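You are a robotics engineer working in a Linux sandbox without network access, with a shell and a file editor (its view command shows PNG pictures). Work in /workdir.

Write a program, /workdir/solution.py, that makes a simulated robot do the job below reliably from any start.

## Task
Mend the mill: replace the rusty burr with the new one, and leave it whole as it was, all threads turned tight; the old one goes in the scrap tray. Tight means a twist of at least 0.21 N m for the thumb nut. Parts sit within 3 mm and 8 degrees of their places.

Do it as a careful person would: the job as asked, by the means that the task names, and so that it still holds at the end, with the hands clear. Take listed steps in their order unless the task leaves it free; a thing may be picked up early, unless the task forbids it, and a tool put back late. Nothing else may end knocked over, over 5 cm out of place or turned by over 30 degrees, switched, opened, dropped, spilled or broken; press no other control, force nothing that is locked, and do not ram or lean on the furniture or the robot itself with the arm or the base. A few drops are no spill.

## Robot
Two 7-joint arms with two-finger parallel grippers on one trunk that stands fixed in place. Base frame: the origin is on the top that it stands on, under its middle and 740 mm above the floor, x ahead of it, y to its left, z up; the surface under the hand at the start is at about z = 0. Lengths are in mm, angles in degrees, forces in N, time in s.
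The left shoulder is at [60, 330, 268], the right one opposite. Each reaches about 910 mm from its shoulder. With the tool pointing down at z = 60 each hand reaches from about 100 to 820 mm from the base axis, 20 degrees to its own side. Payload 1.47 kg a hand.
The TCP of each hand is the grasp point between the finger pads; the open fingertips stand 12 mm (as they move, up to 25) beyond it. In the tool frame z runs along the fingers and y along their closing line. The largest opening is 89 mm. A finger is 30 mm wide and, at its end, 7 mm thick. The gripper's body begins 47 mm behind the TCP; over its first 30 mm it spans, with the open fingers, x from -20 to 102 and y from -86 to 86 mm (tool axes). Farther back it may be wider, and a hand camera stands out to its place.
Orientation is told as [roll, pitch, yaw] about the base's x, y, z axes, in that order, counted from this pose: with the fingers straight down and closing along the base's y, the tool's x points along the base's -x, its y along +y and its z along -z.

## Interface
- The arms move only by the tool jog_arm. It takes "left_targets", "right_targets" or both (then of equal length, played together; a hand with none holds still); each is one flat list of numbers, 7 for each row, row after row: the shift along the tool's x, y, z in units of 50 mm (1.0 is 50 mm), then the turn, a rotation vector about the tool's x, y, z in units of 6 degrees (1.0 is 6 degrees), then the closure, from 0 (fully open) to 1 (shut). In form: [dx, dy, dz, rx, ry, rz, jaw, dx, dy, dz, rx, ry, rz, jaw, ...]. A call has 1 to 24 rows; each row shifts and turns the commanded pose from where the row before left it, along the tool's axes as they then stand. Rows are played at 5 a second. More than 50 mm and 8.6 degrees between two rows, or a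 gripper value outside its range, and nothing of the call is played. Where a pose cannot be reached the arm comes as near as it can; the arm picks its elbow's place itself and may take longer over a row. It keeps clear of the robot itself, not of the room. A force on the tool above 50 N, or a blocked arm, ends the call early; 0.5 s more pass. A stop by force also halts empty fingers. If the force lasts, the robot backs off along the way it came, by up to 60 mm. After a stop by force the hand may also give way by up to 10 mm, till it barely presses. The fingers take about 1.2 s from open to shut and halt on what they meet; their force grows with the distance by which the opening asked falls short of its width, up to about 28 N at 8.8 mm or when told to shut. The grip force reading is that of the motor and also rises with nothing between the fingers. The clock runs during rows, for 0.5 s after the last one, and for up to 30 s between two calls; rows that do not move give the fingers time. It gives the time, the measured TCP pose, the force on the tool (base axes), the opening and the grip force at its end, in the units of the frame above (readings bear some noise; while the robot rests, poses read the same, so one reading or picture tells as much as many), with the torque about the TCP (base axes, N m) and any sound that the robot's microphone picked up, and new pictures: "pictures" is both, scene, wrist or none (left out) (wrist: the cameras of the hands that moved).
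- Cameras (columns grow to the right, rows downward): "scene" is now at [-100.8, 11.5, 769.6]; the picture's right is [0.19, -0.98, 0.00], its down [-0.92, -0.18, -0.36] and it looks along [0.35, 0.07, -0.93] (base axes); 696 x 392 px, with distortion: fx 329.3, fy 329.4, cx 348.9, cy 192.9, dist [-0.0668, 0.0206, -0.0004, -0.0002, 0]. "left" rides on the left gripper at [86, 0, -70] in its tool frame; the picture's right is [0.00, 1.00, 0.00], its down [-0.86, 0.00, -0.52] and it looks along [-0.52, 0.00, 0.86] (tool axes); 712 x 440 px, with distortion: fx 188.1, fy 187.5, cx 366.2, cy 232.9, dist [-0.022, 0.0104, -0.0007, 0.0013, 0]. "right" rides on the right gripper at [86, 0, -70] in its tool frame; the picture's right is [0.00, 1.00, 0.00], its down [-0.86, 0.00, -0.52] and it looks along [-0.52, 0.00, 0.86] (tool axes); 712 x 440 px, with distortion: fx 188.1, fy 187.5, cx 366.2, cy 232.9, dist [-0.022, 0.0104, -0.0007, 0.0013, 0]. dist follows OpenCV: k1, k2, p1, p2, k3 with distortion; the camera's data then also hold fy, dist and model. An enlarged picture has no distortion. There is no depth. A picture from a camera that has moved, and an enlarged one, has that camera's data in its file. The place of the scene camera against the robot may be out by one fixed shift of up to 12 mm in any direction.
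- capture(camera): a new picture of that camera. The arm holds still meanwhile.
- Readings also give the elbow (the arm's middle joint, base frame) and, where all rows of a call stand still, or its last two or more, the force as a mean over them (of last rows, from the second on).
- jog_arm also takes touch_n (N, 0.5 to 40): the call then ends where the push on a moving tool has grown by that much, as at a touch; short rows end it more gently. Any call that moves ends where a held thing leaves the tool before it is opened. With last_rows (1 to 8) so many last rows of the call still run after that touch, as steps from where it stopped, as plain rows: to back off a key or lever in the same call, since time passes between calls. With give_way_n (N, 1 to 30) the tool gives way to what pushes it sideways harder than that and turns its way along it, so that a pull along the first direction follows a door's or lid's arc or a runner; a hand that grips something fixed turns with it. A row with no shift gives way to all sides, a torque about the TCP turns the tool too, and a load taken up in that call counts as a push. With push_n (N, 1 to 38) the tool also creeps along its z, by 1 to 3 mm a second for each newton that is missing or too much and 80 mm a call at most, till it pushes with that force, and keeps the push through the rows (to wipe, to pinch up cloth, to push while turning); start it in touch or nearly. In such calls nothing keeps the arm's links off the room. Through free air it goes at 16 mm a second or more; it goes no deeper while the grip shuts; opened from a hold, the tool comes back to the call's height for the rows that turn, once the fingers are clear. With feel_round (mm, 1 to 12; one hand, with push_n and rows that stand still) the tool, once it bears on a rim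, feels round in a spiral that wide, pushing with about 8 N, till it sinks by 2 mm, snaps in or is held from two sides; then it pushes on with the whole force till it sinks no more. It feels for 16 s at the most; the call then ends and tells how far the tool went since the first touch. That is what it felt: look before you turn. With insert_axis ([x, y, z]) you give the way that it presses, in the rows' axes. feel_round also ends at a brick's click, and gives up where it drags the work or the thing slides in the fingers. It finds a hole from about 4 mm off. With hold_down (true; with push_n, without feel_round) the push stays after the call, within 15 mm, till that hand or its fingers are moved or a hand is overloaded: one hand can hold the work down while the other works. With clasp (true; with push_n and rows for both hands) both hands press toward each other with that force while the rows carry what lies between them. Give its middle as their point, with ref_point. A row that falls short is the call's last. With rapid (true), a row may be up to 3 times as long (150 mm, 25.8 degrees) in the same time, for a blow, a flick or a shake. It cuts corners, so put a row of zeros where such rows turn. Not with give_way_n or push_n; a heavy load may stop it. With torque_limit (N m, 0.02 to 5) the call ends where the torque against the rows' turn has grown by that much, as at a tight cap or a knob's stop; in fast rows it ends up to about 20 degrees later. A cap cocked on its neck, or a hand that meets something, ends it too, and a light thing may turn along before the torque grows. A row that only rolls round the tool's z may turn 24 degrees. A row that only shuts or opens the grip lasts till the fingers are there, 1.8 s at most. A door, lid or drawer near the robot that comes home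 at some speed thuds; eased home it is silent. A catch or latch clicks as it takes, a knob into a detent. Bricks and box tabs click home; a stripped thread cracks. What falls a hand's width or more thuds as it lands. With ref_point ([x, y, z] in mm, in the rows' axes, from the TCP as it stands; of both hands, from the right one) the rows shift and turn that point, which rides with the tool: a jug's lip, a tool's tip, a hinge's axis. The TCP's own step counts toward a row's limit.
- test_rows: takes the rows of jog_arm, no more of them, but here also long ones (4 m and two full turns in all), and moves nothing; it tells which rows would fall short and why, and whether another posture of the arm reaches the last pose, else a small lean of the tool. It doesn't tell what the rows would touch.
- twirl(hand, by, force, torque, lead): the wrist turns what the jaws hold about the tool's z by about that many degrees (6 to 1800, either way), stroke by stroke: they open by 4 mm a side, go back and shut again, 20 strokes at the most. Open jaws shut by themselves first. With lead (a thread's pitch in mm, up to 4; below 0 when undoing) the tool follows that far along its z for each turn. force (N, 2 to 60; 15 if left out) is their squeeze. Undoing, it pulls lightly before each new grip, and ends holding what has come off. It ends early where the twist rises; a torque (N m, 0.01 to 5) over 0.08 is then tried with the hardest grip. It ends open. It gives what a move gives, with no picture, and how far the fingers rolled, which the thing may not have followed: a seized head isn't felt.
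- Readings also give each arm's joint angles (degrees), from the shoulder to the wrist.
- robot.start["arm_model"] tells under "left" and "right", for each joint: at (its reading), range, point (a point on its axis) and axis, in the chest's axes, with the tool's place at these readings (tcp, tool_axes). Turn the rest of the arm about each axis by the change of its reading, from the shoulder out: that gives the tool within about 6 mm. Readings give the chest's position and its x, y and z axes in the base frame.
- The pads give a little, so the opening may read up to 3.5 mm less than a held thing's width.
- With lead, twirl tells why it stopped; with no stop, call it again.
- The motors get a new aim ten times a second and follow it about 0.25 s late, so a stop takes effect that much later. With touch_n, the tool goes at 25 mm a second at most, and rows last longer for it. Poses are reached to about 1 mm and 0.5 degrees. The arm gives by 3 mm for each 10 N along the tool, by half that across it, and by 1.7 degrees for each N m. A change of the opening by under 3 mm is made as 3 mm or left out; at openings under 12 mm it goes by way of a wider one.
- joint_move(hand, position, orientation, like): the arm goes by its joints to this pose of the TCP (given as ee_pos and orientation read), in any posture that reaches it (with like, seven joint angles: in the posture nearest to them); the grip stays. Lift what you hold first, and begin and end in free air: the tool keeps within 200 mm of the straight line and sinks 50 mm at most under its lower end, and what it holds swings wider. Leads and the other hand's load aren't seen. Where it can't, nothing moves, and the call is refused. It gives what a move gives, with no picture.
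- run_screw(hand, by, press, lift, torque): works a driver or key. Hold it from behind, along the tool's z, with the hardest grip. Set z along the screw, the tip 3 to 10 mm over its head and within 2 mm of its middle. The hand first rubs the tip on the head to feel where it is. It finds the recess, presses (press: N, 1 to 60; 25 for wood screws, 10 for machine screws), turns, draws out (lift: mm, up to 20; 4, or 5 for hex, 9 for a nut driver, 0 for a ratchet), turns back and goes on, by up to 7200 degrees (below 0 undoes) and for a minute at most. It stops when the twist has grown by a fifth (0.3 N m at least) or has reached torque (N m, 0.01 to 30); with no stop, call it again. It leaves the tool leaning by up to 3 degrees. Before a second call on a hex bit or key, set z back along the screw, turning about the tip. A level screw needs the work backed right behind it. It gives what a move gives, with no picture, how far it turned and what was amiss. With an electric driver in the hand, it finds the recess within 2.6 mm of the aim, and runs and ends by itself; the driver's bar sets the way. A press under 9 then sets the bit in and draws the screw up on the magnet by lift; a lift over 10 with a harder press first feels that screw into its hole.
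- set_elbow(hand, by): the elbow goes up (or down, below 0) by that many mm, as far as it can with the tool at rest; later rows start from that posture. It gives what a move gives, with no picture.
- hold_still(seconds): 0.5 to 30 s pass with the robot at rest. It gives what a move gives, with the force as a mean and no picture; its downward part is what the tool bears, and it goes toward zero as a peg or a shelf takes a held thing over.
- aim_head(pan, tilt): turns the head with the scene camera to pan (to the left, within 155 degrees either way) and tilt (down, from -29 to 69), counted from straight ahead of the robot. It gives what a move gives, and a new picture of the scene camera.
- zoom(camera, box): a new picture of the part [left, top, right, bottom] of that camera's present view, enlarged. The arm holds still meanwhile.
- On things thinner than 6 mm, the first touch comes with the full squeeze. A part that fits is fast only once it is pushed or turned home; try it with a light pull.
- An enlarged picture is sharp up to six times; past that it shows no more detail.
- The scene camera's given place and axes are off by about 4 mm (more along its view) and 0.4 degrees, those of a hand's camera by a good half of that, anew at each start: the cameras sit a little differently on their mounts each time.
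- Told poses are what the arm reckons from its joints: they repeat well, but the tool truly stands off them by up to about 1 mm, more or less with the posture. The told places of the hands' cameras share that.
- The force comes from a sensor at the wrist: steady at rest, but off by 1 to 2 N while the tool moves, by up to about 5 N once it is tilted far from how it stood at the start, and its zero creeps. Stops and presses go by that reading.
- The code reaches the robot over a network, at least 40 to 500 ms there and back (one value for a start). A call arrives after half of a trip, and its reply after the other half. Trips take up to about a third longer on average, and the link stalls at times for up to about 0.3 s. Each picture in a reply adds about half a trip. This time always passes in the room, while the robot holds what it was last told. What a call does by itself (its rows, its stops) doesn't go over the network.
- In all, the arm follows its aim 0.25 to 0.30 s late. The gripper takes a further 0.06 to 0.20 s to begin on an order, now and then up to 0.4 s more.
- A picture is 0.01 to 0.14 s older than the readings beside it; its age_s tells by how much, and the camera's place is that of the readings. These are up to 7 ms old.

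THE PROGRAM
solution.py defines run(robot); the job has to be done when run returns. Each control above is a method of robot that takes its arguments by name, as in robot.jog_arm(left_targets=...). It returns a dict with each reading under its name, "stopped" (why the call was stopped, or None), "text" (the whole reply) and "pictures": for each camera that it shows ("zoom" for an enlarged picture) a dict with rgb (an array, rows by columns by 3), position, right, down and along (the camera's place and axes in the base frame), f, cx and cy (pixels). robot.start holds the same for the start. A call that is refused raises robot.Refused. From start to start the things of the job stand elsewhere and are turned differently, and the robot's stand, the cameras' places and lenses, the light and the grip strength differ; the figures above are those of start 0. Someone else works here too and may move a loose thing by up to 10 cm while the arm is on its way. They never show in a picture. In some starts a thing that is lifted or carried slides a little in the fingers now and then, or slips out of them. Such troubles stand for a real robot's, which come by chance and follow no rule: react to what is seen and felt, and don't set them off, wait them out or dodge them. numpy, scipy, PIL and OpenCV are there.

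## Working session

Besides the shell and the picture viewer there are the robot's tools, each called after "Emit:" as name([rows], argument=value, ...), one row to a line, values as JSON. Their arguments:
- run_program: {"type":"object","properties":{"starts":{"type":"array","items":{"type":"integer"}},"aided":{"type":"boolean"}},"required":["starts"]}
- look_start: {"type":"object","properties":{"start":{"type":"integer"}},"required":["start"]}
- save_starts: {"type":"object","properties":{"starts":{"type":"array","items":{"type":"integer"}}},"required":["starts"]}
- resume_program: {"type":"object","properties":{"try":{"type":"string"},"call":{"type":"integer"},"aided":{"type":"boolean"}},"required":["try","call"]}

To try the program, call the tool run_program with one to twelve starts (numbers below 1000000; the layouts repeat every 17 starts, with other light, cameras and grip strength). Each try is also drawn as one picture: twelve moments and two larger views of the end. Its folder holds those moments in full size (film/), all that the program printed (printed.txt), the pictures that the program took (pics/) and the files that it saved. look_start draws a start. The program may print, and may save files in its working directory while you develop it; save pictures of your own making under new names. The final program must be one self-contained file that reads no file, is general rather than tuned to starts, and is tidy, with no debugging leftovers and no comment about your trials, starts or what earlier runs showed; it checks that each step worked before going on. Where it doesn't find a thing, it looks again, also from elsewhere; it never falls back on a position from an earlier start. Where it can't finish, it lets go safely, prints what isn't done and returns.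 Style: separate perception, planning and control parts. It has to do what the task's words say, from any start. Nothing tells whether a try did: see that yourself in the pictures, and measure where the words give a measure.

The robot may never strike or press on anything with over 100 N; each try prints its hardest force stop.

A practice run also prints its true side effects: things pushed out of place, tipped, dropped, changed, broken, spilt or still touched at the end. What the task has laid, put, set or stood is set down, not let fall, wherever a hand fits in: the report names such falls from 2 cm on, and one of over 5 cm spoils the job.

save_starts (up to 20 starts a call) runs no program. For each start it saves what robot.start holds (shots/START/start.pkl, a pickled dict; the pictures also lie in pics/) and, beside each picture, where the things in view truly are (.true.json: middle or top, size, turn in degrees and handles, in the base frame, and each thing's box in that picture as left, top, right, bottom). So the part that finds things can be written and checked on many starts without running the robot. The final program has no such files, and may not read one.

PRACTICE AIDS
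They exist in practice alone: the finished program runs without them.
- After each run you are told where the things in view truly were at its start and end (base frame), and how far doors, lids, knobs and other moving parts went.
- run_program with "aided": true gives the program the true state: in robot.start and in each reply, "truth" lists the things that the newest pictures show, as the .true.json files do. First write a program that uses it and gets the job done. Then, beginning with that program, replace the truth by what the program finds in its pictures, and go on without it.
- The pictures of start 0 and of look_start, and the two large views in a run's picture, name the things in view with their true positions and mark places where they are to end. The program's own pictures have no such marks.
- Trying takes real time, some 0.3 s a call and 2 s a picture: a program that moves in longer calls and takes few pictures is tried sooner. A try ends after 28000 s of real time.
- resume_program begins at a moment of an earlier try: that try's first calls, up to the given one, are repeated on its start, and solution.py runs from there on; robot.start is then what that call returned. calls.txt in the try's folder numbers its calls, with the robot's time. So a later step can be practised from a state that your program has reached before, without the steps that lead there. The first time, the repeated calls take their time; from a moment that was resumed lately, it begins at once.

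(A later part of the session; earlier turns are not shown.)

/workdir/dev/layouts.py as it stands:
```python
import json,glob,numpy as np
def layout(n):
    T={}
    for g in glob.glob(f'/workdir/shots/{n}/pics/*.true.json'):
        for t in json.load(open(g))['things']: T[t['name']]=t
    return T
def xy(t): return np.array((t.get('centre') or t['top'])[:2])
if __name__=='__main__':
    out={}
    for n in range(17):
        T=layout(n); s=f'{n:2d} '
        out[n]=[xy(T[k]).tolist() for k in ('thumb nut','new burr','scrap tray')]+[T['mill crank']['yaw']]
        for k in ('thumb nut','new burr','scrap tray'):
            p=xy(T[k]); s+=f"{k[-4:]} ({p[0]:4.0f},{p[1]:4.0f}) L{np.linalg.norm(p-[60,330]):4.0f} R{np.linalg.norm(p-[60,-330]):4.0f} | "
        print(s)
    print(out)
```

```bash
cd /workdir; ls; ls src dev runs; cat src/a_head.py src/b_drawing.py
```

```text
dev
pics
runs
shots
solution.py
src
start0
dev:
bundle.py
e1.py
e10.py
e11.py
e12.py
e13.py
e2.py
e3.py
e4.py
e5.py
e6.py
e7.py
e8.py
e8b.py
e9.py
fit0.py
kin.py
layouts.py
lib0.py
mont.py
t1.py
vw.py

runs:
002_start0
003_start0
004_start0
005_start0
006_start0
007_start0
008_start0
009_start0
010_start0
011_start0
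012_start0
013_start0
014_start0
015_start0
016_start0
017_start1
017_start10
017_start2
017_start9
018_start1
018_start9
019_start0
020_start0
020_start1
020_start10
020_start11
020_start13
020_start16
020_start3
020_start5

src:
a_head.py
b_drawing.py
c_perception.py
"""Mends the hand mill: takes it apart, scraps the rusty burr, fits the new one and rebuilds the mill.

Lengths are in mm, angles in degrees, forces in N and torques in N m. The file has five parts: the
drawing of the mill, perception, planning, control, and the job that uses them.
"""
from dataclasses import dataclass, field

import cv2
import numpy as np
from scipy import ndimage
from scipy.optimize import least_squares
from scipy.spatial.transform import Rotation

HANDS = ("left", "right")
FINGERS_DOWN = np.diag([-1.0, 1.0, -1.0])


class Setback(Exception):
    """A step did not work out; it may be tried again after a fresh look."""


def wrap(angle, period=360.0):
    return (angle + period / 2) % period - period / 2


def unit(angle):
    return np.array([np.cos(np.radians(angle)), np.sin(np.radians(angle))])


def bearing(vector):
    return float(np.degrees(np.arctan2(vector[1], vector[0])))


def distance(a, b):
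    return float(np.linalg.norm(np.asarray(a)[:2] - np.asarray(b)[:2]))


def at_height(place, z):
    return np.array([place[0], place[1], z], float)


def turned(yaw, pitch=0.0, roll=0.0):
    return Rotation.from_euler("xyz", [roll, pitch, yaw], degrees=True).as_matrix()


def tool_axes(yaw):
    return turned(yaw) @ FINGERS_DOWN


# ----------------------------------------------------------------------------------------------------
# The drawing of the mill. Each part has its origin at its foot, on the spindle's axis, with x along
# the crank. An outline has one row per edge point: place, tangent, and the outward normal of the wall
# that has to face the camera for the point to show (zeros where it shows from all round).
# ----------------------------------------------------------------------------------------------------

def arc(radius, z, start=0.0, end=360.0, foot=False):
    count = int(np.clip(np.radians(end - start) * radius / 0.8, 2, 100))
    out = unit(start + (np.arange(count) + 0.5) * (end - start) / count).T
    flat = np.zeros((count, 1))
    return np.hstack([radius * out, flat + z, -out[:, 1:], out[:, :1], flat, out * foot, flat])


def edge(a, b, z, wall=(0.0, 0.0)):
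    a, b = np.array(a, float), np.array(b, float)
    length = np.linalg.norm(b - a)
    count = int(np.clip(length / 0.9, 2, 36))
    shares = (np.arange(count) + 0.5) / count
    return np.array([[*(a + s * (b - a)), z, *((b - a) / length), 0, *wall, 0] for s in shares])


def square(half, z):
    corners = [half * np.sqrt(2) * unit(45 + 90 * k) for k in range(5)]
    return np.vstack([edge(a, b, z) for a, b in zip(corners, corners[1:])])


def bar(start, end, half, z):
    return np.vstack([edge((start, y), (end, y), z) for y in (-half, half)])


def teeth(z, foot=False):
    rows = []
    for a in range(0, 360, 30):
        rows += [arc(19.0, z, a - 14, a - 1, foot), arc(17.2, z, a + 3.5, a + 11.5, foot)]
        if not foot:
            rows += [edge(19.0 * unit(a), 17.2 * unit(a + 3), z), edge(17.2 * unit(a + 12), 19.0 * unit(a + 15), z)]
    return np.vstack(rows)


def raised(outline, z):
    return outline + np.array([0, 0, z, 0, 0, 0, 0, 0, 0])


@dataclass(frozen=True, eq=False)
class Kind:
    name: str
    colour: str         # of the top face
    seat: float         # height of the foot in the whole mill
    top: float          # height of the top face at the bore
    width: float        # between the fingers
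    tips: float         # height of the fingertips in the grip
    period: float       # turn after which the part looks the same; 0 for a round one
    discs: tuple        # (x, radius, height) of upright discs that cover it
    face: tuple         # (x, y, z) of a point on its top face, whose colour tells it from others
    outline: np.ndarray


BORE = 5.5
BURR_OUTLINE = np.vstack([arc(11.0, 40), arc(BORE, 40)])
HOPPER_RIM = np.vstack([arc(49.95, 44), arc(46.85, 44)])
CRANK_ARM = bar(13, 76, 6.5, 6)

NUT = Kind("thumb nut", "brass", 110, 16, 28.4, 5, 0, ((0, 14.5, 16),), (9, 0, 16),
           np.vstack([arc(14.35, 16), arc(3.2, 16), arc(14.35, 0, foot=True)]))
CRANK = Kind("crank", "black", 101, 9, 22, 2, 360, ((0, 16, 9), (26, 10, 9), (44, 10, 9), (62, 10, 9), (88, 14, 41)),
             (8, 0, 9), np.vstack([square(11, 9), square(3.9, 9), CRANK_ARM]))
COLLAR = Kind("notched collar", "black", 91, 10, 38, 2, 30, ((0, 19, 10),), (11, 0, 10),
              np.vstack([arc(BORE, 10), teeth(10), teeth(0, foot=True)]))
HOPPER = Kind("hopper", "brass", 44, 47, 22, 38, 180, ((0, 50, 47),), (48.4, 0, 44),
              np.vstack([HOPPER_RIM, arc(BORE, 47), bar(14, 44, 6.8, 44), bar(-44, -14, 6.8, 44)]))
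BUSH = Kind("bush", "brass", 66, 15, 18.8, 2, 0, ((0, 9.4, 15),), (7.5, 0, 15),
            np.vstack([arc(9.4, 15), arc(BORE, 15), arc(9.4, 0, foot=True)]))
OLD_BURR = Kind("rusty burr", "rust", 26, 40, 22, 29, 0, ((0, 25.5, 40),), (8.2, 0, 40), BURR_OUTLINE)
NEW_BURR = Kind("new burr", "steel", 26, 40, 22, 29, 0, ((0, 25.5, 40),), (8.2, 0, 40), BURR_OUTLINE)

MILL_OUTLINE = np.vstack([raised(HOPPER_RIM, HOPPER.seat), raised(arc(14.35, 16), NUT.seat)])
MILL_RADIUS = 62        # foot and spout
STUD_TOP = 123
THREAD_PITCH = 1.0
THREAD_TURNS = 6
TRAY_FLOOR, TRAY_HEIGHT = 4, 26
```

```bash
cd /workdir; cat src/c_perception.py; cat dev/t1.py; cat dev/lib0.py
```

```text
# ----------------------------------------------------------------------------------------------------
# Perception
# ----------------------------------------------------------------------------------------------------

class Grid:
    """Square cells in a level plane; the first index runs along x."""

    def __init__(self, low, high, step):
        self.low, self.step = np.asarray(low, float), step
        self.shape = tuple(int(n) + 1 for n in (np.asarray(high) - self.low) / step)

    def place(self, cell):
        return self.low + self.step * np.asarray(cell, float)

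    def points(self, z):
        places = self.place(np.moveaxis(np.indices(self.shape), 0, -1))
        return np.dstack([places, np.full(self.shape, z)])

    def lookup(self, values, places):
        cells = np.rint((np.asarray(places)[..., :2] - self.low) / self.step).astype(int)
        cells = np.clip(cells, 0, np.array(self.shape) - 1)
        return values[cells[..., 0], cells[..., 1]]


class Camera:
    def __init__(self, picture):
        self.eye = np.array(picture["position"], float)
        self.axes = np.array([picture[key] for key in ("right", "down", "along")], float)
        self.focal = np.array([picture["f"], picture.get("fy") or picture["f"]], float)
        self.centre = np.array([picture["cx"], picture["cy"]], float)
        self.dist = picture.get("dist")
        self.size = np.array(np.shape(picture["rgb"])[1::-1])

    def project(self, points):
        local = (np.asarray(points, float) - self.eye) @ self.axes.T
        flat = np.clip(local[..., :2] / np.maximum(local[..., 2:], 1e-3), -4, 4)
        if self.dist is not None:
            k1, k2, p1, p2, k3 = self.dist
            x, y = flat[..., 0], flat[..., 1]
            r2 = x * x + y * y
            gain = 1 + r2 * (k1 + r2 * (k2 + r2 * k3))
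            flat = np.stack([x * gain + 2 * p1 * x * y + p2 * (r2 + 2 * x * x),
                             y * gain + 2 * p2 * x * y + p1 * (r2 + 2 * y * y)], -1)
        return flat * self.focal + self.centre

    def shows(self, pixels, border=4):
        return np.all((pixels > border) & (pixels < self.size - 1 - border), axis=-1)

    def pixels_per_mm(self, point):
        return float(self.focal[0] / max((np.asarray(point) - self.eye) @ self.axes[2], 1.0))

    def box_round(self, point, radius):
        """The part of the picture, in its own proportions, that shows a ball round a point."""
        half = self.size * np.clip(radius * self.pixels_per_mm(point) / self.size[1], 1 / 12, 0.5)
        middle = np.clip(self.project(point), half, self.size - half)
        return [int(round(v)) for v in (*(middle - half), *(middle + half))]


class View(Camera):
    """A picture with the camera that took it."""

    def __init__(self, picture, shift=0.0):
        super().__init__(picture)
        self.eye = self.eye + shift
        self.rgb = np.asarray(picture["rgb"], np.float32)[..., :3]

    def sample(self, image, pixels):
        pixels = np.asarray(pixels, np.float32)
        return cv2.remap(image, pixels, None, cv2.INTER_LINEAR, borderMode=cv2.BORDER_REPLICATE)

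    def colours(self, points):
        """Brightness, warmth (red over blue) and redness (red over green) at these points, as logarithms."""
        pixels = self.project(points)
        rgb = self.sample(cv2.GaussianBlur(self.rgb, (0, 0), 1.0), pixels if pixels.ndim == 3 else pixels[None])
        r, g, b = np.moveaxis(np.log(rgb + 4), -1, 0)
        return np.stack([g, r - b, r - g], -1).reshape(np.shape(points)), self.shows(pixels)

    def table_colour(self):
        """The commonest colour of the work area, which is that of the bare table under this light."""
        colours, shown = self.colours(Grid((90, -450), (420, 450), 6).points(0))
        if shown.sum() < 50:
            colours, shown = self.colours(Grid(self.eye[:2] - 300, self.eye[:2] + 300, 6).points(0))
        colours = colours[shown]
        beige = (colours[:, 0] > np.log(60)) & (colours[:, 1] > 0.12) & (colours[:, 1] < 0.8) & (colours[:, 2] > -0.08)
        return np.median(colours[beige] if beige.any() else colours, axis=0)


def colour_matches(name, colour):
    """Tells whether a colour, counted from that of the table, is the one named."""
    light, warmth, redness = np.moveaxis(colour, -1, 0)
    return {"table": (light > -0.75) & (np.abs(warmth - 0.03) < 0.15) & (np.abs(redness - 0.25 * warmth) < 0.045),
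            "brass": (light > -1.3) & (warmth > 0.1) & (redness < 0.45),
            "black": (light < -0.6) & (warmth < 0.25) & (redness < 0.2),
            "steel": (light > -0.9) & (warmth < -0.08) & (redness < 0.06),
            "rust": (light < -0.2) & (redness > 0.1),
            "green": redness < -0.25,
            "red": (redness > 0.55) & (warmth - redness < 0.05) & (light > -2.2)}[name]


@dataclass
class Sighting:
    foot: np.ndarray
    yaw: float
    pitch: float = 0.0
    support: float = 0.0    # share of the outline that lies on edges in the picture

    def place(self, outline):
        """The outline's points, tangents and wall normals in the base frame."""
        axes = turned(self.yaw, self.pitch)
        return outline[:, :3] @ axes.T + self.foot, outline[:, 3:6] @ axes.T, outline[:, 6:] @ axes.T


def facing(view, points, walls):
    return np.sum((view.eye - points) * walls, axis=1) >= 0


def edge_directions(view, image, grid, z):
    """The edges in a level plane, as the cosine and sine of twice their normal's angle, faded where weak."""
    pixels = view.project(grid.points(z))
    plane = view.sample(image, pixels)
    dx, dy = (cv2.Sobel(plane, cv2.CV_32F, *order, scale=1 / 8) for order in ((0, 1), (1, 0)))
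    weight = view.shows(pixels) / ((dx * dx + dy * dy).sum(-1) + 0.002)
    return [(part.sum(-1) * weight).astype(np.float32) for part in (dx * dx - dy * dy, 2 * dx * dy)]


def likely_places(view, outline, centre, span, yaws, step, count):
    """The places within a span of a point, at its height, where an outline matches the picture best."""
    radius = int(np.linalg.norm(outline[:, :2], axis=1).max() / step) + 2
    grid = Grid(centre[:2] - span - radius * step, centre[:2] + span + radius * step, step)
    image = cv2.GaussianBlur(np.log(view.rgb + 15), (0, 0), max(0.6, 0.6 * step * view.pixels_per_mm(centre)))
    planes = {z: edge_directions(view, image, grid, centre[2] + z) for z in np.unique(outline[:, 2])}
    best, best_yaw = np.full(grid.shape, -1.0), np.zeros(grid.shape)
    for yaw in yaws:
        points, tangents, walls = Sighting(np.zeros(3), yaw).place(outline)
        shown = facing(view, points + centre, walls)
        cells = np.rint(points[:, :2] / step).astype(int) + radius
        twice_normal = (tangents[:, 1] ** 2 - tangents[:, 0] ** 2, -2 * tangents[:, 0] * tangents[:, 1])
        score = np.zeros(grid.shape, np.float32)
        for z, plane in planes.items():
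            used = shown & (outline[:, 2] == z)
            for directions, wanted in zip(plane, twice_normal):
                kernel = np.zeros((2 * radius + 1,) * 2, np.float32)
                np.add.at(kernel, tuple(cells[used].T), wanted[used] / shown.sum())
                score += cv2.filter2D(directions, -1, kernel, borderType=cv2.BORDER_CONSTANT)
        best_yaw[score > best] = yaw
        best = np.maximum(best, score)
    best, best_yaw = (values[radius:-radius, radius:-radius] for values in (best, best_yaw))
    peaks = np.argwhere((best == ndimage.maximum_filter(best, 7)) & (best > 0.2))
    peaks = sorted(map(tuple, peaks), key=lambda cell: -best[cell])[:count]
    return [Sighting(at_height(grid.place(np.add(cell, radius)), centre[2]), best_yaw[cell]) for cell in peaks]


def nearest_edges(view, points, tangents, reach):
    """Looks across an outline for the strongest edge within reach (in pixels) of each of its points."""
    pixels = view.project(points)
    along = view.project(points + 0.1 * tangents) - pixels
    along /= np.linalg.norm(along, axis=1, keepdims=True) + 1e-9
    across = along[:, ::-1] * [-1, 1]
    steps = np.arange(-reach - 2, reach + 2.1, 0.5)
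    line = pixels[:, None] + steps[:, None] * across[:, None]
    profile = np.mean([view.sample(view.rgb, line + k * along[:, None]) for k in (-1.5, -0.5, 0.5, 1.5)], axis=0)
    slope = 2 * np.linalg.norm(ndimage.gaussian_filter1d(profile, 1.8, axis=1, order=1), axis=2)
    contrast = slope / (profile.mean(2) + 25)
    pick = 4 + np.argmax((contrast * np.exp(-0.5 * (steps / reach) ** 2))[:, 4:-4], axis=1)
    rows = np.arange(len(points))
    pick += np.argmax([slope[rows, pick + k] for k in range(-3, 4)], axis=0) - 3
    before, peak, after = (slope[rows, pick + k] for k in (-1, 0, 1))
    offset = steps[pick] + 0.25 * (before - after) / np.minimum(before - 2 * peak + after, -1e-6)
    found = (peak >= before) & (peak >= after) & (contrast[rows, pick] > 0.035) & view.shows(pixels)
    return pixels + np.where(found, offset, 0)[:, None] * across, across, found


def fit_outline(view, outline, guess, free="xy", reach=2.0):
    """Moves an outline onto the edges in a picture. Free are those named of x, y, z, turn (t) and pitch (p)."""
    scale = view.pixels_per_mm(guess.foot + outline[:, :3].mean(0))
    state = np.array([*guess.foot, guess.yaw, guess.pitch], float)
    chosen = [i for i, name in enumerate("xyztp") if name in free]

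    def sighting(values):
        full = state.copy()
        full[chosen] = values
        return Sighting(full[:3], *full[3:])

    result = guess
    for window in (reach, reach, reach / 2, 0.6, 0.6):
        points, tangents, walls = result.place(outline)
        shown = facing(view, points, walls)
        edges, across, found = nearest_edges(view, points, tangents, max(window * scale, 2.0))
        found &= shown
        if found.sum() < 12:
            return Sighting(guess.foot, guess.yaw, guess.pitch)

        def misses(values):
            return np.sum((view.project(sighting(values).place(outline)[0]) - edges) * across, axis=1)[found]

        fit = least_squares(misses, state[chosen], loss="cauchy", f_scale=max(window * scale / 4, 0.4))
        state[chosen] = fit.x
        result = sighting(fit.x)
    result.support = float(np.sum(np.abs(fit.fun) < max(0.3 * scale, 0.6)) / shown.sum())
    return result


def has_colour(view, kind, sighting):
    """Checks the top face all round the bore."""
    radius, _, z = kind.face
    colours, shown = view.colours(sighting.place(arc(radius, z))[0])
    return np.mean(colour_matches(kind.colour, colours - view.table_colour()) & shown) > 0.45


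def find_part(view, kind, centre, span, yaw=None):
    """Finds a part that stands upright within a span of a point, at that point's height."""
    step = 1.2 if kind in (CRANK, HOPPER) else 0.7
    if not kind.period:
        yaws = [0.0]
    elif yaw is None or kind is COLLAR:
        yaws = np.arange(0, kind.period, 8 if kind is HOPPER else 5)
    else:
        yaws = yaw + np.arange(-6, 7, 3)
    guesses = likely_places(view, kind.outline, centre, span, yaws, step, count=6)
    fits = [fit_outline(view, kind.outline, guess, "xyt" if kind.period else "xy") for guess in guesses]
    fits = [fit for fit in fits if fit.support > 0.55 and has_colour(view, kind, fit)]
    return max(fits, key=lambda fit: fit.support, default=None)


import sys,time; sys.path.insert(0,'/workdir/dev')
exec(''.join(open(f'/workdir/src/{n}.py').read() for n in ('a_head','b_drawing','c_perception')))
from vw import load,glob
from layouts import layout,xy
np.set_printoptions(precision=2,suppress=True,linewidth=160)
def show(view,kind,c,span,yaw=None):
    t=time.time()
    step = 1.2 if kind in (CRANK, HOPPER) else 0.7
    yaws=[0.] if not kind.period else np.arange(0,kind.period,5)
    G=likely_places(view,kind.outline,np.array(c,float),span,yaws,step,6)
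    out=[]
    for g in G:
        f=fit_outline(view,kind.outline,g,'xyt' if kind.period else 'xy')
        col=np.median(view.colours(f.place(arc(kind.face[0],kind.face[2]))[0])[0]-view.table_colour(),0)
        out.append((f.support,f"{f.foot[:2]-c[:2]} y{f.yaw:.1f} s{f.support:.2f} c{col} {int(has_colour(view,kind,f))}"))
    out.sort(reverse=True)
    print(f'{kind.name:14s} {view.pixels_per_mm(c):.1f}px/mm {time.time()-t:.1f}s',' | '.join(o[1] for o in out[:2]))
if __name__=='__main__':
    F=[View(load(f)) for f in sorted(glob.glob('/workdir/runs/019_start0/pics/*zoom.png'))]
    for k,(kind,c) in enumerate(((NUT,[330,0,0]),(COLLAR,[259,40,0]),(BUSH,[200,40,0]),(NEW_BURR,[105,-14,0]),(CRANK,[330,-98,0]),(HOPPER,[151,-221,0]))):
        for j in (0,1): show(F[2*k+j],kind,c,40)
    for n in (0,1,3,5,10,11,13):
        B=list(xy(layout(n)['new burr']))+[0]
        Z=sorted(glob.glob(f'/workdir/runs/020_start{n}/pics/*zoom.png'))
        print('start',n)
        for f in Z[:3]+Z[-2:]:
            v=View(load(f))
            if v.shows(v.project(np.array(B)+[0,0,40])): show(v,NEW_BURR,B,200)
import numpy as np, cv2, pickle
from scipy.spatial.transform import Rotation as Rot
R0=np.diag([-1.,1.,-1.])
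def Rof(o): return Rot.from_euler('xyz',o,degrees=True).as_matrix()@R0
def Oof(R): return Rot.from_matrix(R@R0).as_euler('xyz',degrees=True)
def down(yaw,pitch=0): return Rot.from_euler('z',yaw,degrees=True).as_matrix()@Rot.from_euler('y',pitch,degrees=True).as_matrix()@R0
class Arm:
    def __init__(s,robot,hand,jaw=None):
        s.r=robot; s.h=hand; s.last=robot.start
        if hand+'_ee_pos' not in s.last: s.last=robot.hold_still(seconds=0.5)
        s.jaw=1-s.last[hand+'_gripper_width']/88.8 if jaw is None else jaw
        s.jaw=min(1,max(0,s.jaw)); s.sync()
    def sync(s): s.cp=s.p; s.cR=s.R
    @property
    def p(s): return np.array(s.last[s.h+'_ee_pos'],float)
    @property
    def R(s): return Rof(s.last[s.h+'_orientation'])
    def rd(s,k): return s.last[s.h+'_'+k]
    def show(s,tag='',q=False):
        l=s.last
        print(f"[{l['time']:.1f}] {tag}: p",s.rd('ee_pos'),'o',s.rd('orientation'),'F',s.rd('force'),'T',s.rd('torque'),'w',s.rd('gripper_width'),'g',s.rd('gripper_force'),*(['q',s.rd('joint angles')] if q else []),('STOP '+l['stopped'][:90]) if l['stopped'] else '')
        ex=[t for t in l['text'].split('\n') if not t.startswith(('time','left_','right_','chest','head','stopped')) and (q or 'joints allow' not in t)]
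        if ex: print('     ',ex)
    def rows(s,p,R,step=40,ang=8):
        p0=s.cp; Ra=s.cR
        rv=Rot.from_matrix(Ra.T@R).as_rotvec()
        n=int(max(1,np.ceil(np.linalg.norm(p-p0)/step),np.ceil(np.degrees(np.linalg.norm(rv))/ang)))
        out=[]
        for i in range(n):
            Ri=Ra@Rot.from_rotvec(rv*i/n).as_matrix()
            out.append(list(Ri.T@(p-p0)/n/50)+list(np.degrees(rv)/n/6)+[s.jaw])
        return out
    def play(s,rows,**kw):
        for i in range(0,len(rows),24):
            s.last=s.r.jog_arm(**{s.h+'_targets':[float(x) for r in rows[i:i+24] for x in r]},**kw)
            for r in rows[i:i+24]:
                s.cp=s.cp+s.cR@np.array(r[:3])*50; s.cR=s.cR@Rot.from_rotvec(np.radians(np.array(r[3:6])*6)).as_matrix()
            if s.last['stopped'] or 'push_n' in kw or 'give_way_n' in kw: s.sync()
            if s.last['stopped']: break
        return s.last
    def go(s,p,R=None,step=40,ang=8,**kw):
        R=s.cR if R is None else R
        return s.play(s.rows(np.array(p,float),R,step,ang),**kw)
    def goz(s,z,**kw): return s.go([s.cp[0],s.cp[1],z],**kw)
    def grip(s,w,n=1,**kw):
        s.jaw=float(np.clip(1-w/88.8,0,1))
        return s.play([[0]*6+[s.jaw]]*n,**kw)
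    def still(s,t=0.5): s.last=s.r.hold_still(seconds=t)
    def twirl(s,**kw):
        s.last=s.r.twirl(hand=s.h,**kw); s.sync()
    def cap(s):
        return s.r.capture(camera=s.h)['pictures'][s.h]
    def cam(s):
        R=s.R
        return dict(position=s.p+R@np.array([86,0,-70.]),right=R@np.array([0,1.,0]),down=R@np.array([-.8554,0,-.518]),along=R@np.array([-.518,0,.8554]),**{k:v for k,v in dict(f=188.1,cx=366.2,cy=232.9).items()})
    def zoom_at(s,P,half,cam=None):
        cam=cam or s.cam()
        u,v=proj(cam,np.array(P,float))
        box=[u-half*1.6,v-half,u+half*1.6,v+half]
        box=[max(0,box[0]),max(0,box[1]),min(712,box[2]),min(440,box[3])]
        return s.r.zoom(camera=s.h,box=[int(round(b)) for b in box])['pictures']['zoom']
def proj(c,P):
    d=np.asarray(P,float)-c['position']
    x=d@c['right']/(d@c['along']); y=d@c['down']/(d@c['along'])
    if 'dist' in c:
        k1,k2,p1,p2,k3=c['dist']; r2=x*x+y*y; g=1+k1*r2+k2*r2*r2+k3*r2**3
        x,y=x*g+2*p1*x*y+p2*(r2+2*x*x), y*g+p1*(r2+2*y*y)+2*p2*x*y
    return np.stack([c['f']*x+c['cx'],c.get('fy',c['f'])*y+c['cy']],-1)
def truth(robot,cam,*names):
    r=robot.capture(camera=cam)
    for t in r.get('truth',[]):
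        if 'centre' in t and (not names or any(n in t['name'] for n in names)): print('    T',t['name'],t['centre'],t['yaw'],t['tilt'],t['foot_top_z'])
```

```bash
cd /workdir; cat dev/vw.py dev/layouts.py dev/e11.py dev/e13.py dev/bundle.py
```

```text
import numpy as np, cv2, json, glob
def load(f):
    d=json.load(open(f.replace('.png','.json')))
    d={k:(np.array(v,float) if isinstance(v,list) else v) for k,v in d.items()}
    d['rgb']=cv2.imread(f)[:,:,::-1].copy(); return d
def proj(c,P):
    d=np.asarray(P,float)-c['position']; w=d@c['along']
    x=d@c['right']/w; y=d@c['down']/w
    if 'dist' in c:
        k1,k2,p1,p2,k3=c['dist']; r2=x*x+y*y; g=1+k1*r2+k2*r2*r2+k3*r2**3
        x,y=x*g+2*p1*x*y+p2*(r2+2*x*x), y*g+p1*(r2+2*y*y)+2*p2*x*y
    return np.stack([c['f']*x+c['cx'],c.get('fy',c['f'])*y+c['cy']],-1)
def rect(c,xy,z,half,n=640,gamma=0.6,grid=5):
    t=(np.arange(n)-(n-1)/2)*2*half/n
    X,Y=np.meshgrid(xy[0]+t,xy[1]-t)
    uv=proj(c,np.stack([X,Y,np.full_like(X,z)],-1)).astype(np.float32)
    im=cv2.remap(c['rgb'],uv[...,0],uv[...,1],cv2.INTER_CUBIC)
    im=(255*(im/255.)**gamma).astype(np.uint8)
    for k in range(-int(half//grid),int(half//grid)+1):
        u=int(round((n-1)/2+k*grid*n/2/half)); L=14 if k%2==0 else 7
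        cv2.line(im,(u,0),(u,L),(255,0,0)); cv2.line(im,(0,u),(L,u),(255,0,0))
        for j in range(-int(half//grid),int(half//grid)+1):
            v=int(round((n-1)/2+j*grid*n/2/half)); cv2.circle(im,(u,v),1 if (k or j) else 3,(0,255,255),-1)
    return im
def sheet(ims,cols,out):
    h=max(i.shape[0] for i in ims); w=max(i.shape[1] for i in ims); rows=-(-len(ims)//cols)
    W=np.zeros((h*rows,w*cols,3),np.uint8)
    for k,i in enumerate(ims): W[k//cols*h:k//cols*h+i.shape[0],k%cols*w:k%cols*w+i.shape[1]]=i
    cv2.imwrite(out,W[:,:,::-1])
import json,glob,numpy as np
def layout(n):
    T={}
    for g in glob.glob(f'/workdir/shots/{n}/pics/*.true.json'):
        for t in json.load(open(g))['things']: T[t['name']]=t
    return T
def xy(t): return np.array((t.get('centre') or t['top'])[:2])
if __name__=='__main__':
    out={}
    for n in range(17):
        T=layout(n); s=f'{n:2d} '
        out[n]=[xy(T[k]).tolist() for k in ('thumb nut','new burr','scrap tray')]+[T['mill crank']['yaw']]
        for k in ('thumb nut','new burr','scrap tray'):
            p=xy(T[k]); s+=f"{k[-4:]} ({p[0]:4.0f},{p[1]:4.0f}) L{np.linalg.norm(p-[60,330]):4.0f} R{np.linalg.norm(p-[60,-330]):4.0f} | "
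        print(s)
    print(out)
LAY= {0: [[212.0, -100.0], [105.0, -14.0], [247.0, 167.0], -90.0], 1: [[150.0, 62.0], [146.0, 200.0], [272.0, 233.0], -135.0], 2: [[212.0, -100.0], [268.0, 41.0], [254.0, 323.0], -90.0], 3: [[150.0, 62.0], [479.0, 273.0], [279.0, 200.0], -135.0], 4: [[212.0, -200.0], [203.0, 129.0], [165.0, -3.0], -90.0], 5: [[212.0, -250.0], [215.0, -94.0], [115.0, 166.0], -90.0], 6: [[262.0, -200.0], [163.0, -8.0], [238.0, 202.0], -90.0], 7: [[262.0, -200.0], [222.0, -23.0], [159.0, 150.0], -90.0], 8: [[150.0, 62.0], [266.0, 41.0], [227.0, 261.0], -135.0], 9: [[212.0, -300.0], [249.0, 35.0], [135.0, -113.0], -90.0], 10: [[262.0, -350.0], [278.0, -192.0], [160.0, 25.0], -90.0], 11: [[150.0, 62.0], [269.0, 389.0], [250.0, 183.0], -135.0], 12: [[262.0, -250.0], [200.0, -107.0], [209.0, 107.0], -90.0], 13: [[150.0, 62.0], [229.0, 327.0], [306.0, 227.0], -135.0], 14: [[262.0, -250.0], [110.0, -7.0], [189.0, 155.0], -90.0], 15: [[212.0, -200.0], [167.0, 118.0], [140.0, -18.0], -90.0], 16: [[212.0, -300.0], [266.0, -172.0], [188.0, 94.0], -90.0]}
KEY= {0: [319.5, 26.8, 406.5], 1: [359.1, 479.3, 396.0], 2: [364.8, 144.4, 416.4], 3: [386.0, 513.9, 342.6], 4: [391.1, -15.5, 417.3], 5: [389.9, -40.3, 297.9], 6: [392.2, -9.3, 407.7], 7: [494.1, 3.4, 344.7], 8: [367.9, 397.3, 324.0], 9: [386.4, -63.7, 337.3], 10: [462.6, -14.6, 345.1], 11: [414.9, 509.2, 424.6], 12: [461.9, -27.8, 341.7], 13: [370.0, 523.4, 326.9], 14: [390.9, -22.9, 418.9], 15: [385.4, -69.1, 378.3], 16: [391.5, -11.4, 408.7]}
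from scipy.optimize import least_squares
def fk(m,q,chest=np.array([0,0,268.])):
    P=np.array(m['point']+[m['tcp']],float); A=np.array(m['axis'],float); T=np.array(m['tool_axes'],float)
    for i in range(7):
        R=Rot.from_rotvec(A[i]/np.linalg.norm(A[i])*np.radians(q[i]-m['at'][i])).as_matrix()
        P[i+1:]=(P[i+1:]-P[i])@R.T+P[i]; A[i+1:]=A[i+1:]@R.T; T=T@R.T
    return P[-1]+chest,T.T
def natural(m,p,yaw):
    sh=np.array(m['point'][0]); az=np.degrees(np.arctan2(p[1]-sh[1],p[0]-sh[0])); s=np.sign(m['axis'][0][2])
    q7=(s*(az+180-yaw)+180)%360-180
    def Q(v): return [s*az,v[0],0,v[1],0,v[2],q7]
    def res(v):
        a,R=fk(m,Q(v)); return np.r_[a-p,100*(R-down(yaw)).ravel()]
    r=least_squares(res,[0,90,90]); return [float(x) for x in Q(r.x)]
def run(robot):
    n=min(KEY,key=lambda k:np.linalg.norm(np.array(KEY[k])-robot.start['left_ee_pos']))
    mill,burr,tray,cy=LAY[n]; print('layout',n,LAY[n])
    M=robot.start['arm_model']
    def candle(h):
        q=[0,-10,0,20,0,10,0]; p,R=fk(M[h],q)
        r=robot.joint_move(hand=h,position=p.tolist(),orientation=Oof(R).tolist(),like=q)
        print(h,'candle',r['time'],r[h+'_joint angles'],r['stopped'])
        return r
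    candle('left'); candle('right')
    if n==1:
        for pan in(-90,0,90): robot.aim_head(pan=pan,tilt=-15)
    robot.aim_head(pan=0,tilt=69)
    robot.zoom(camera='scene',box=[150,50,550,275])
    for h in('left','right'):
        sh=np.array(M[h]['point'][0][:2])
        for name,P,zs in(('mill',mill,(81,140,200)),('burr',burr,(55,)),('tray',tray,(59,))):
            d=np.linalg.norm(P-sh)
            if d>690 or (name!='mill' and 300<d<600 and abs(P[0])+abs(P[1])>200): continue
            az=np.degrees(np.arctan2(P[1]-sh[1],P[0]-sh[0]))
            yaw=az+180 if np.hypot(*P)>230 and d<600 else az-90*np.sign(sh[1])
            p=np.array(P+[260. if d<630 else 200.])
            if d>630 and name!='mill': p[2]=120
            q=natural(M[h],p,yaw)
            try:
                r=robot.joint_move(hand=h,position=(p+[0,0,80 if d<600 else 0]).tolist(),orientation=[0,0,float((yaw+180)%360-180)],like=q)
            except robot.Refused as e:
                print(h,name,'refused',e); continue
            A=Arm.__new__(Arm); A.r=robot;A.h=h;A.last=r;A.jaw=0.55;A.sync()
            print(h,name,f'd={d:.0f} az={az:.0f} t',r['time'],'like',np.round(q),'got',r[h+'_joint angles'],r['stopped'])
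            A.go(p); A.cap()
            for z in zs:
                s=''
                for y in range(-180,180,30):
                    q7=(y-az)%360-180; q70=(yaw-az)%360-180
                    dy=q7-q70
                    rows=[0,0,0,0,0,-dy/6,A.jaw, 0,0,(A.cp[2]-z)/50,0,0,0,A.jaw]
                    t=robot.test_rows(**{h+'_targets':[float(x) for x in rows]})['text']
                    s+=f" {y}:"+('ok' if 'every row' in t else ('B' if 'body' in t else 'O' if 'other arm' in t else 'J' if 'joint' in t else 'S' if 'stretched' in t else '?')+('p' if 'another posture' in t else ''))
                print('   ',z,s)
            A.goz(p[2]+(80 if d<600 else 0))
        candle(h)
def run(robot):
    n=min(KEY,key=lambda k:np.linalg.norm(np.array(KEY[k])-robot.start['left_ee_pos']))
    mill,burr,tray,cy=LAY[n]; print('layout',n,LAY[n])
    M=robot.start['arm_model']
    def candle(h):
        q=[0,-10,0,20,0,10,0]; p,R=fk(M[h],q)
        return robot.joint_move(hand=h,position=p.tolist(),orientation=Oof(R).tolist(),like=q)
    candle('left'); candle('right')
    c=robot.aim_head(pan=0,tilt=69)['pictures']['scene']
    for y in (230,-230):
        u,v=proj({k:(np.array(x) if k in('position','right','down','along') else x) for k,x in c.items()},[270,y,20])
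        robot.zoom(camera='scene',box=[int(u-135),int(v-76),int(u+135),int(v+76)])
    h={0:'left',1:'right',3:'left',5:'right',10:'right',11:'left',13:'left',16:'left',14:'left'}[n]
    sh=np.array(M[h]['point'][0][:2]); az=np.degrees(np.arctan2(mill[1]-sh[1],mill[0]-sh[0])); d=np.linalg.norm(mill-sh)
    yaw=az+180; p=np.array(mill+[300. if d<600 else 230])
    r=robot.joint_move(hand=h,position=p.tolist(),orientation=[0,0,float((yaw+180)%360-180)],like=natural(M[h],p,yaw))
    A=Arm.__new__(Arm); A.r=robot;A.h=h;A.last=r;A.jaw=0.4;A.sync()
    A.go(p,down(yaw)); A.cap(); A.zoom_at(mill+[60],110)
    A.goz(180)
    def roll(deg,per=24):
        k=int(np.ceil(abs(deg)/per))
        if k: A.play([[0,0,0,0,0,-deg/k/6,A.jaw]]*k)
    A.goz(160)
    cur=0
    for w in (-120,-60,0,60,120):
        t=robot.test_rows(**{h+'_targets':[0,0,0,0,0,-(w-cur)/6,A.jaw]})['text']
        if 'every row' not in t: print(w,t); continue
        roll(w-cur); cur=w; A.show('view',1); A.zoom_at(mill+[108],78)
    roll(-cur); A.goz(220); A.zoom_at(mill+[108],78)
    P=np.array(mill+[200.])-A.cR@[86,0,0]
    if np.linalg.norm(P[:2]-sh)>160: A.go(P); A.zoom_at(mill+[108],90)
    if 175<np.linalg.norm(burr-sh)<700 or n==13:
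        A.goz(220); az2=np.degrees(np.arctan2(burr[1]-sh[1],burr[0]-sh[0]))
        A.go(burr+[220],down(az2+180)); A.zoom_at(burr+[20],100); A.goz(100); A.show('burr',1); A.zoom_at(burr+[20],70)
        print(robot.test_rows(**{h+'_targets':[0,0,0.95,0,0,0,A.jaw]})['text'])
import sys; sys.path.insert(0,'/workdir/dev')
from fit0 import *
from layouts import layout,xy
from scipy.spatial.transform import Rotation as Rot
np.set_printoptions(precision=2,suppress=True,linewidth=160)
CM=np.array([[0,1,0],[-.8554,0,-.518],[-.518,0,.8554]])
def cam(c,v):
    A=np.array([c['right'],c['down'],c['along']]); R=A.T@CM   # tool axes
    A2=(R@Rot.from_rotvec(np.radians(v[3:6])).as_matrix()@CM.T).T
    return dict(c,position=c['position']+R@v[:3],right=A2[0],down=A2[1],along=A2[2],f=c['f']*(1+v[6]/100))
for n in (0,1,3,5,10,11,13):
    M=xy(layout(n)['thumb nut'])
    V=[load(f) for f in sorted(glob.glob(f'/workdir/runs/020_start{n}/pics/*zoom.png'))[2:-2]]
    # cam6,f, mill xy, rimz, ro, ri, nut r, hole r
    v=np.r_[np.zeros(7),M,87,49.9,46.9,14.2,3.2]
    def C(v): return [(v[10],v[9]),(v[11],v[9]),(v[12],126),(v[13],126)]
    for reach in (4,3,2,1.2,.8,.5,.5):
        E=[]
        for c in V:
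            cc=cam(c,v)
            for j,(r,z) in enumerate(C(v)):
                if reach>2 and j in(0,3): E.append(None); continue
                E.append(edges(cc,*circ(v[7:9],r,z,120 if j<3 else 40),reach))
        def f(w,pv=False):
            out=[];k=0
            for c in V:
                cc=cam(c,w)
                for j,(r,z) in enumerate(C(w)):
                    if E[k] is not None:
                        e,nn,ok,px=E[k]; out.append((((proj(cc,circ(w[7:9],r,z,120 if j<3 else 40)[0])-e)*nn).sum(1)/px)[ok])
                    k+=1
            s=1 if reach>1.5 else 0.001
            return np.concatenate(out+[w[:3]*0.01,w[3:6]*(0.1+10*s),w[6:7]*(0.1+10*s),(w[9:]-[87,49.9,46.9,14.2,3.2])*10*s])
        s=least_squares(f,v,loss='cauchy',f_scale=reach/4); v=s.x
    print(n,'cam',v[:3],v[3:6],'f%',v[6:7],'mill err',v[7:9]-M,'dims',v[9:],'inl',np.mean(abs(s.fun)<.15).round(2))
```

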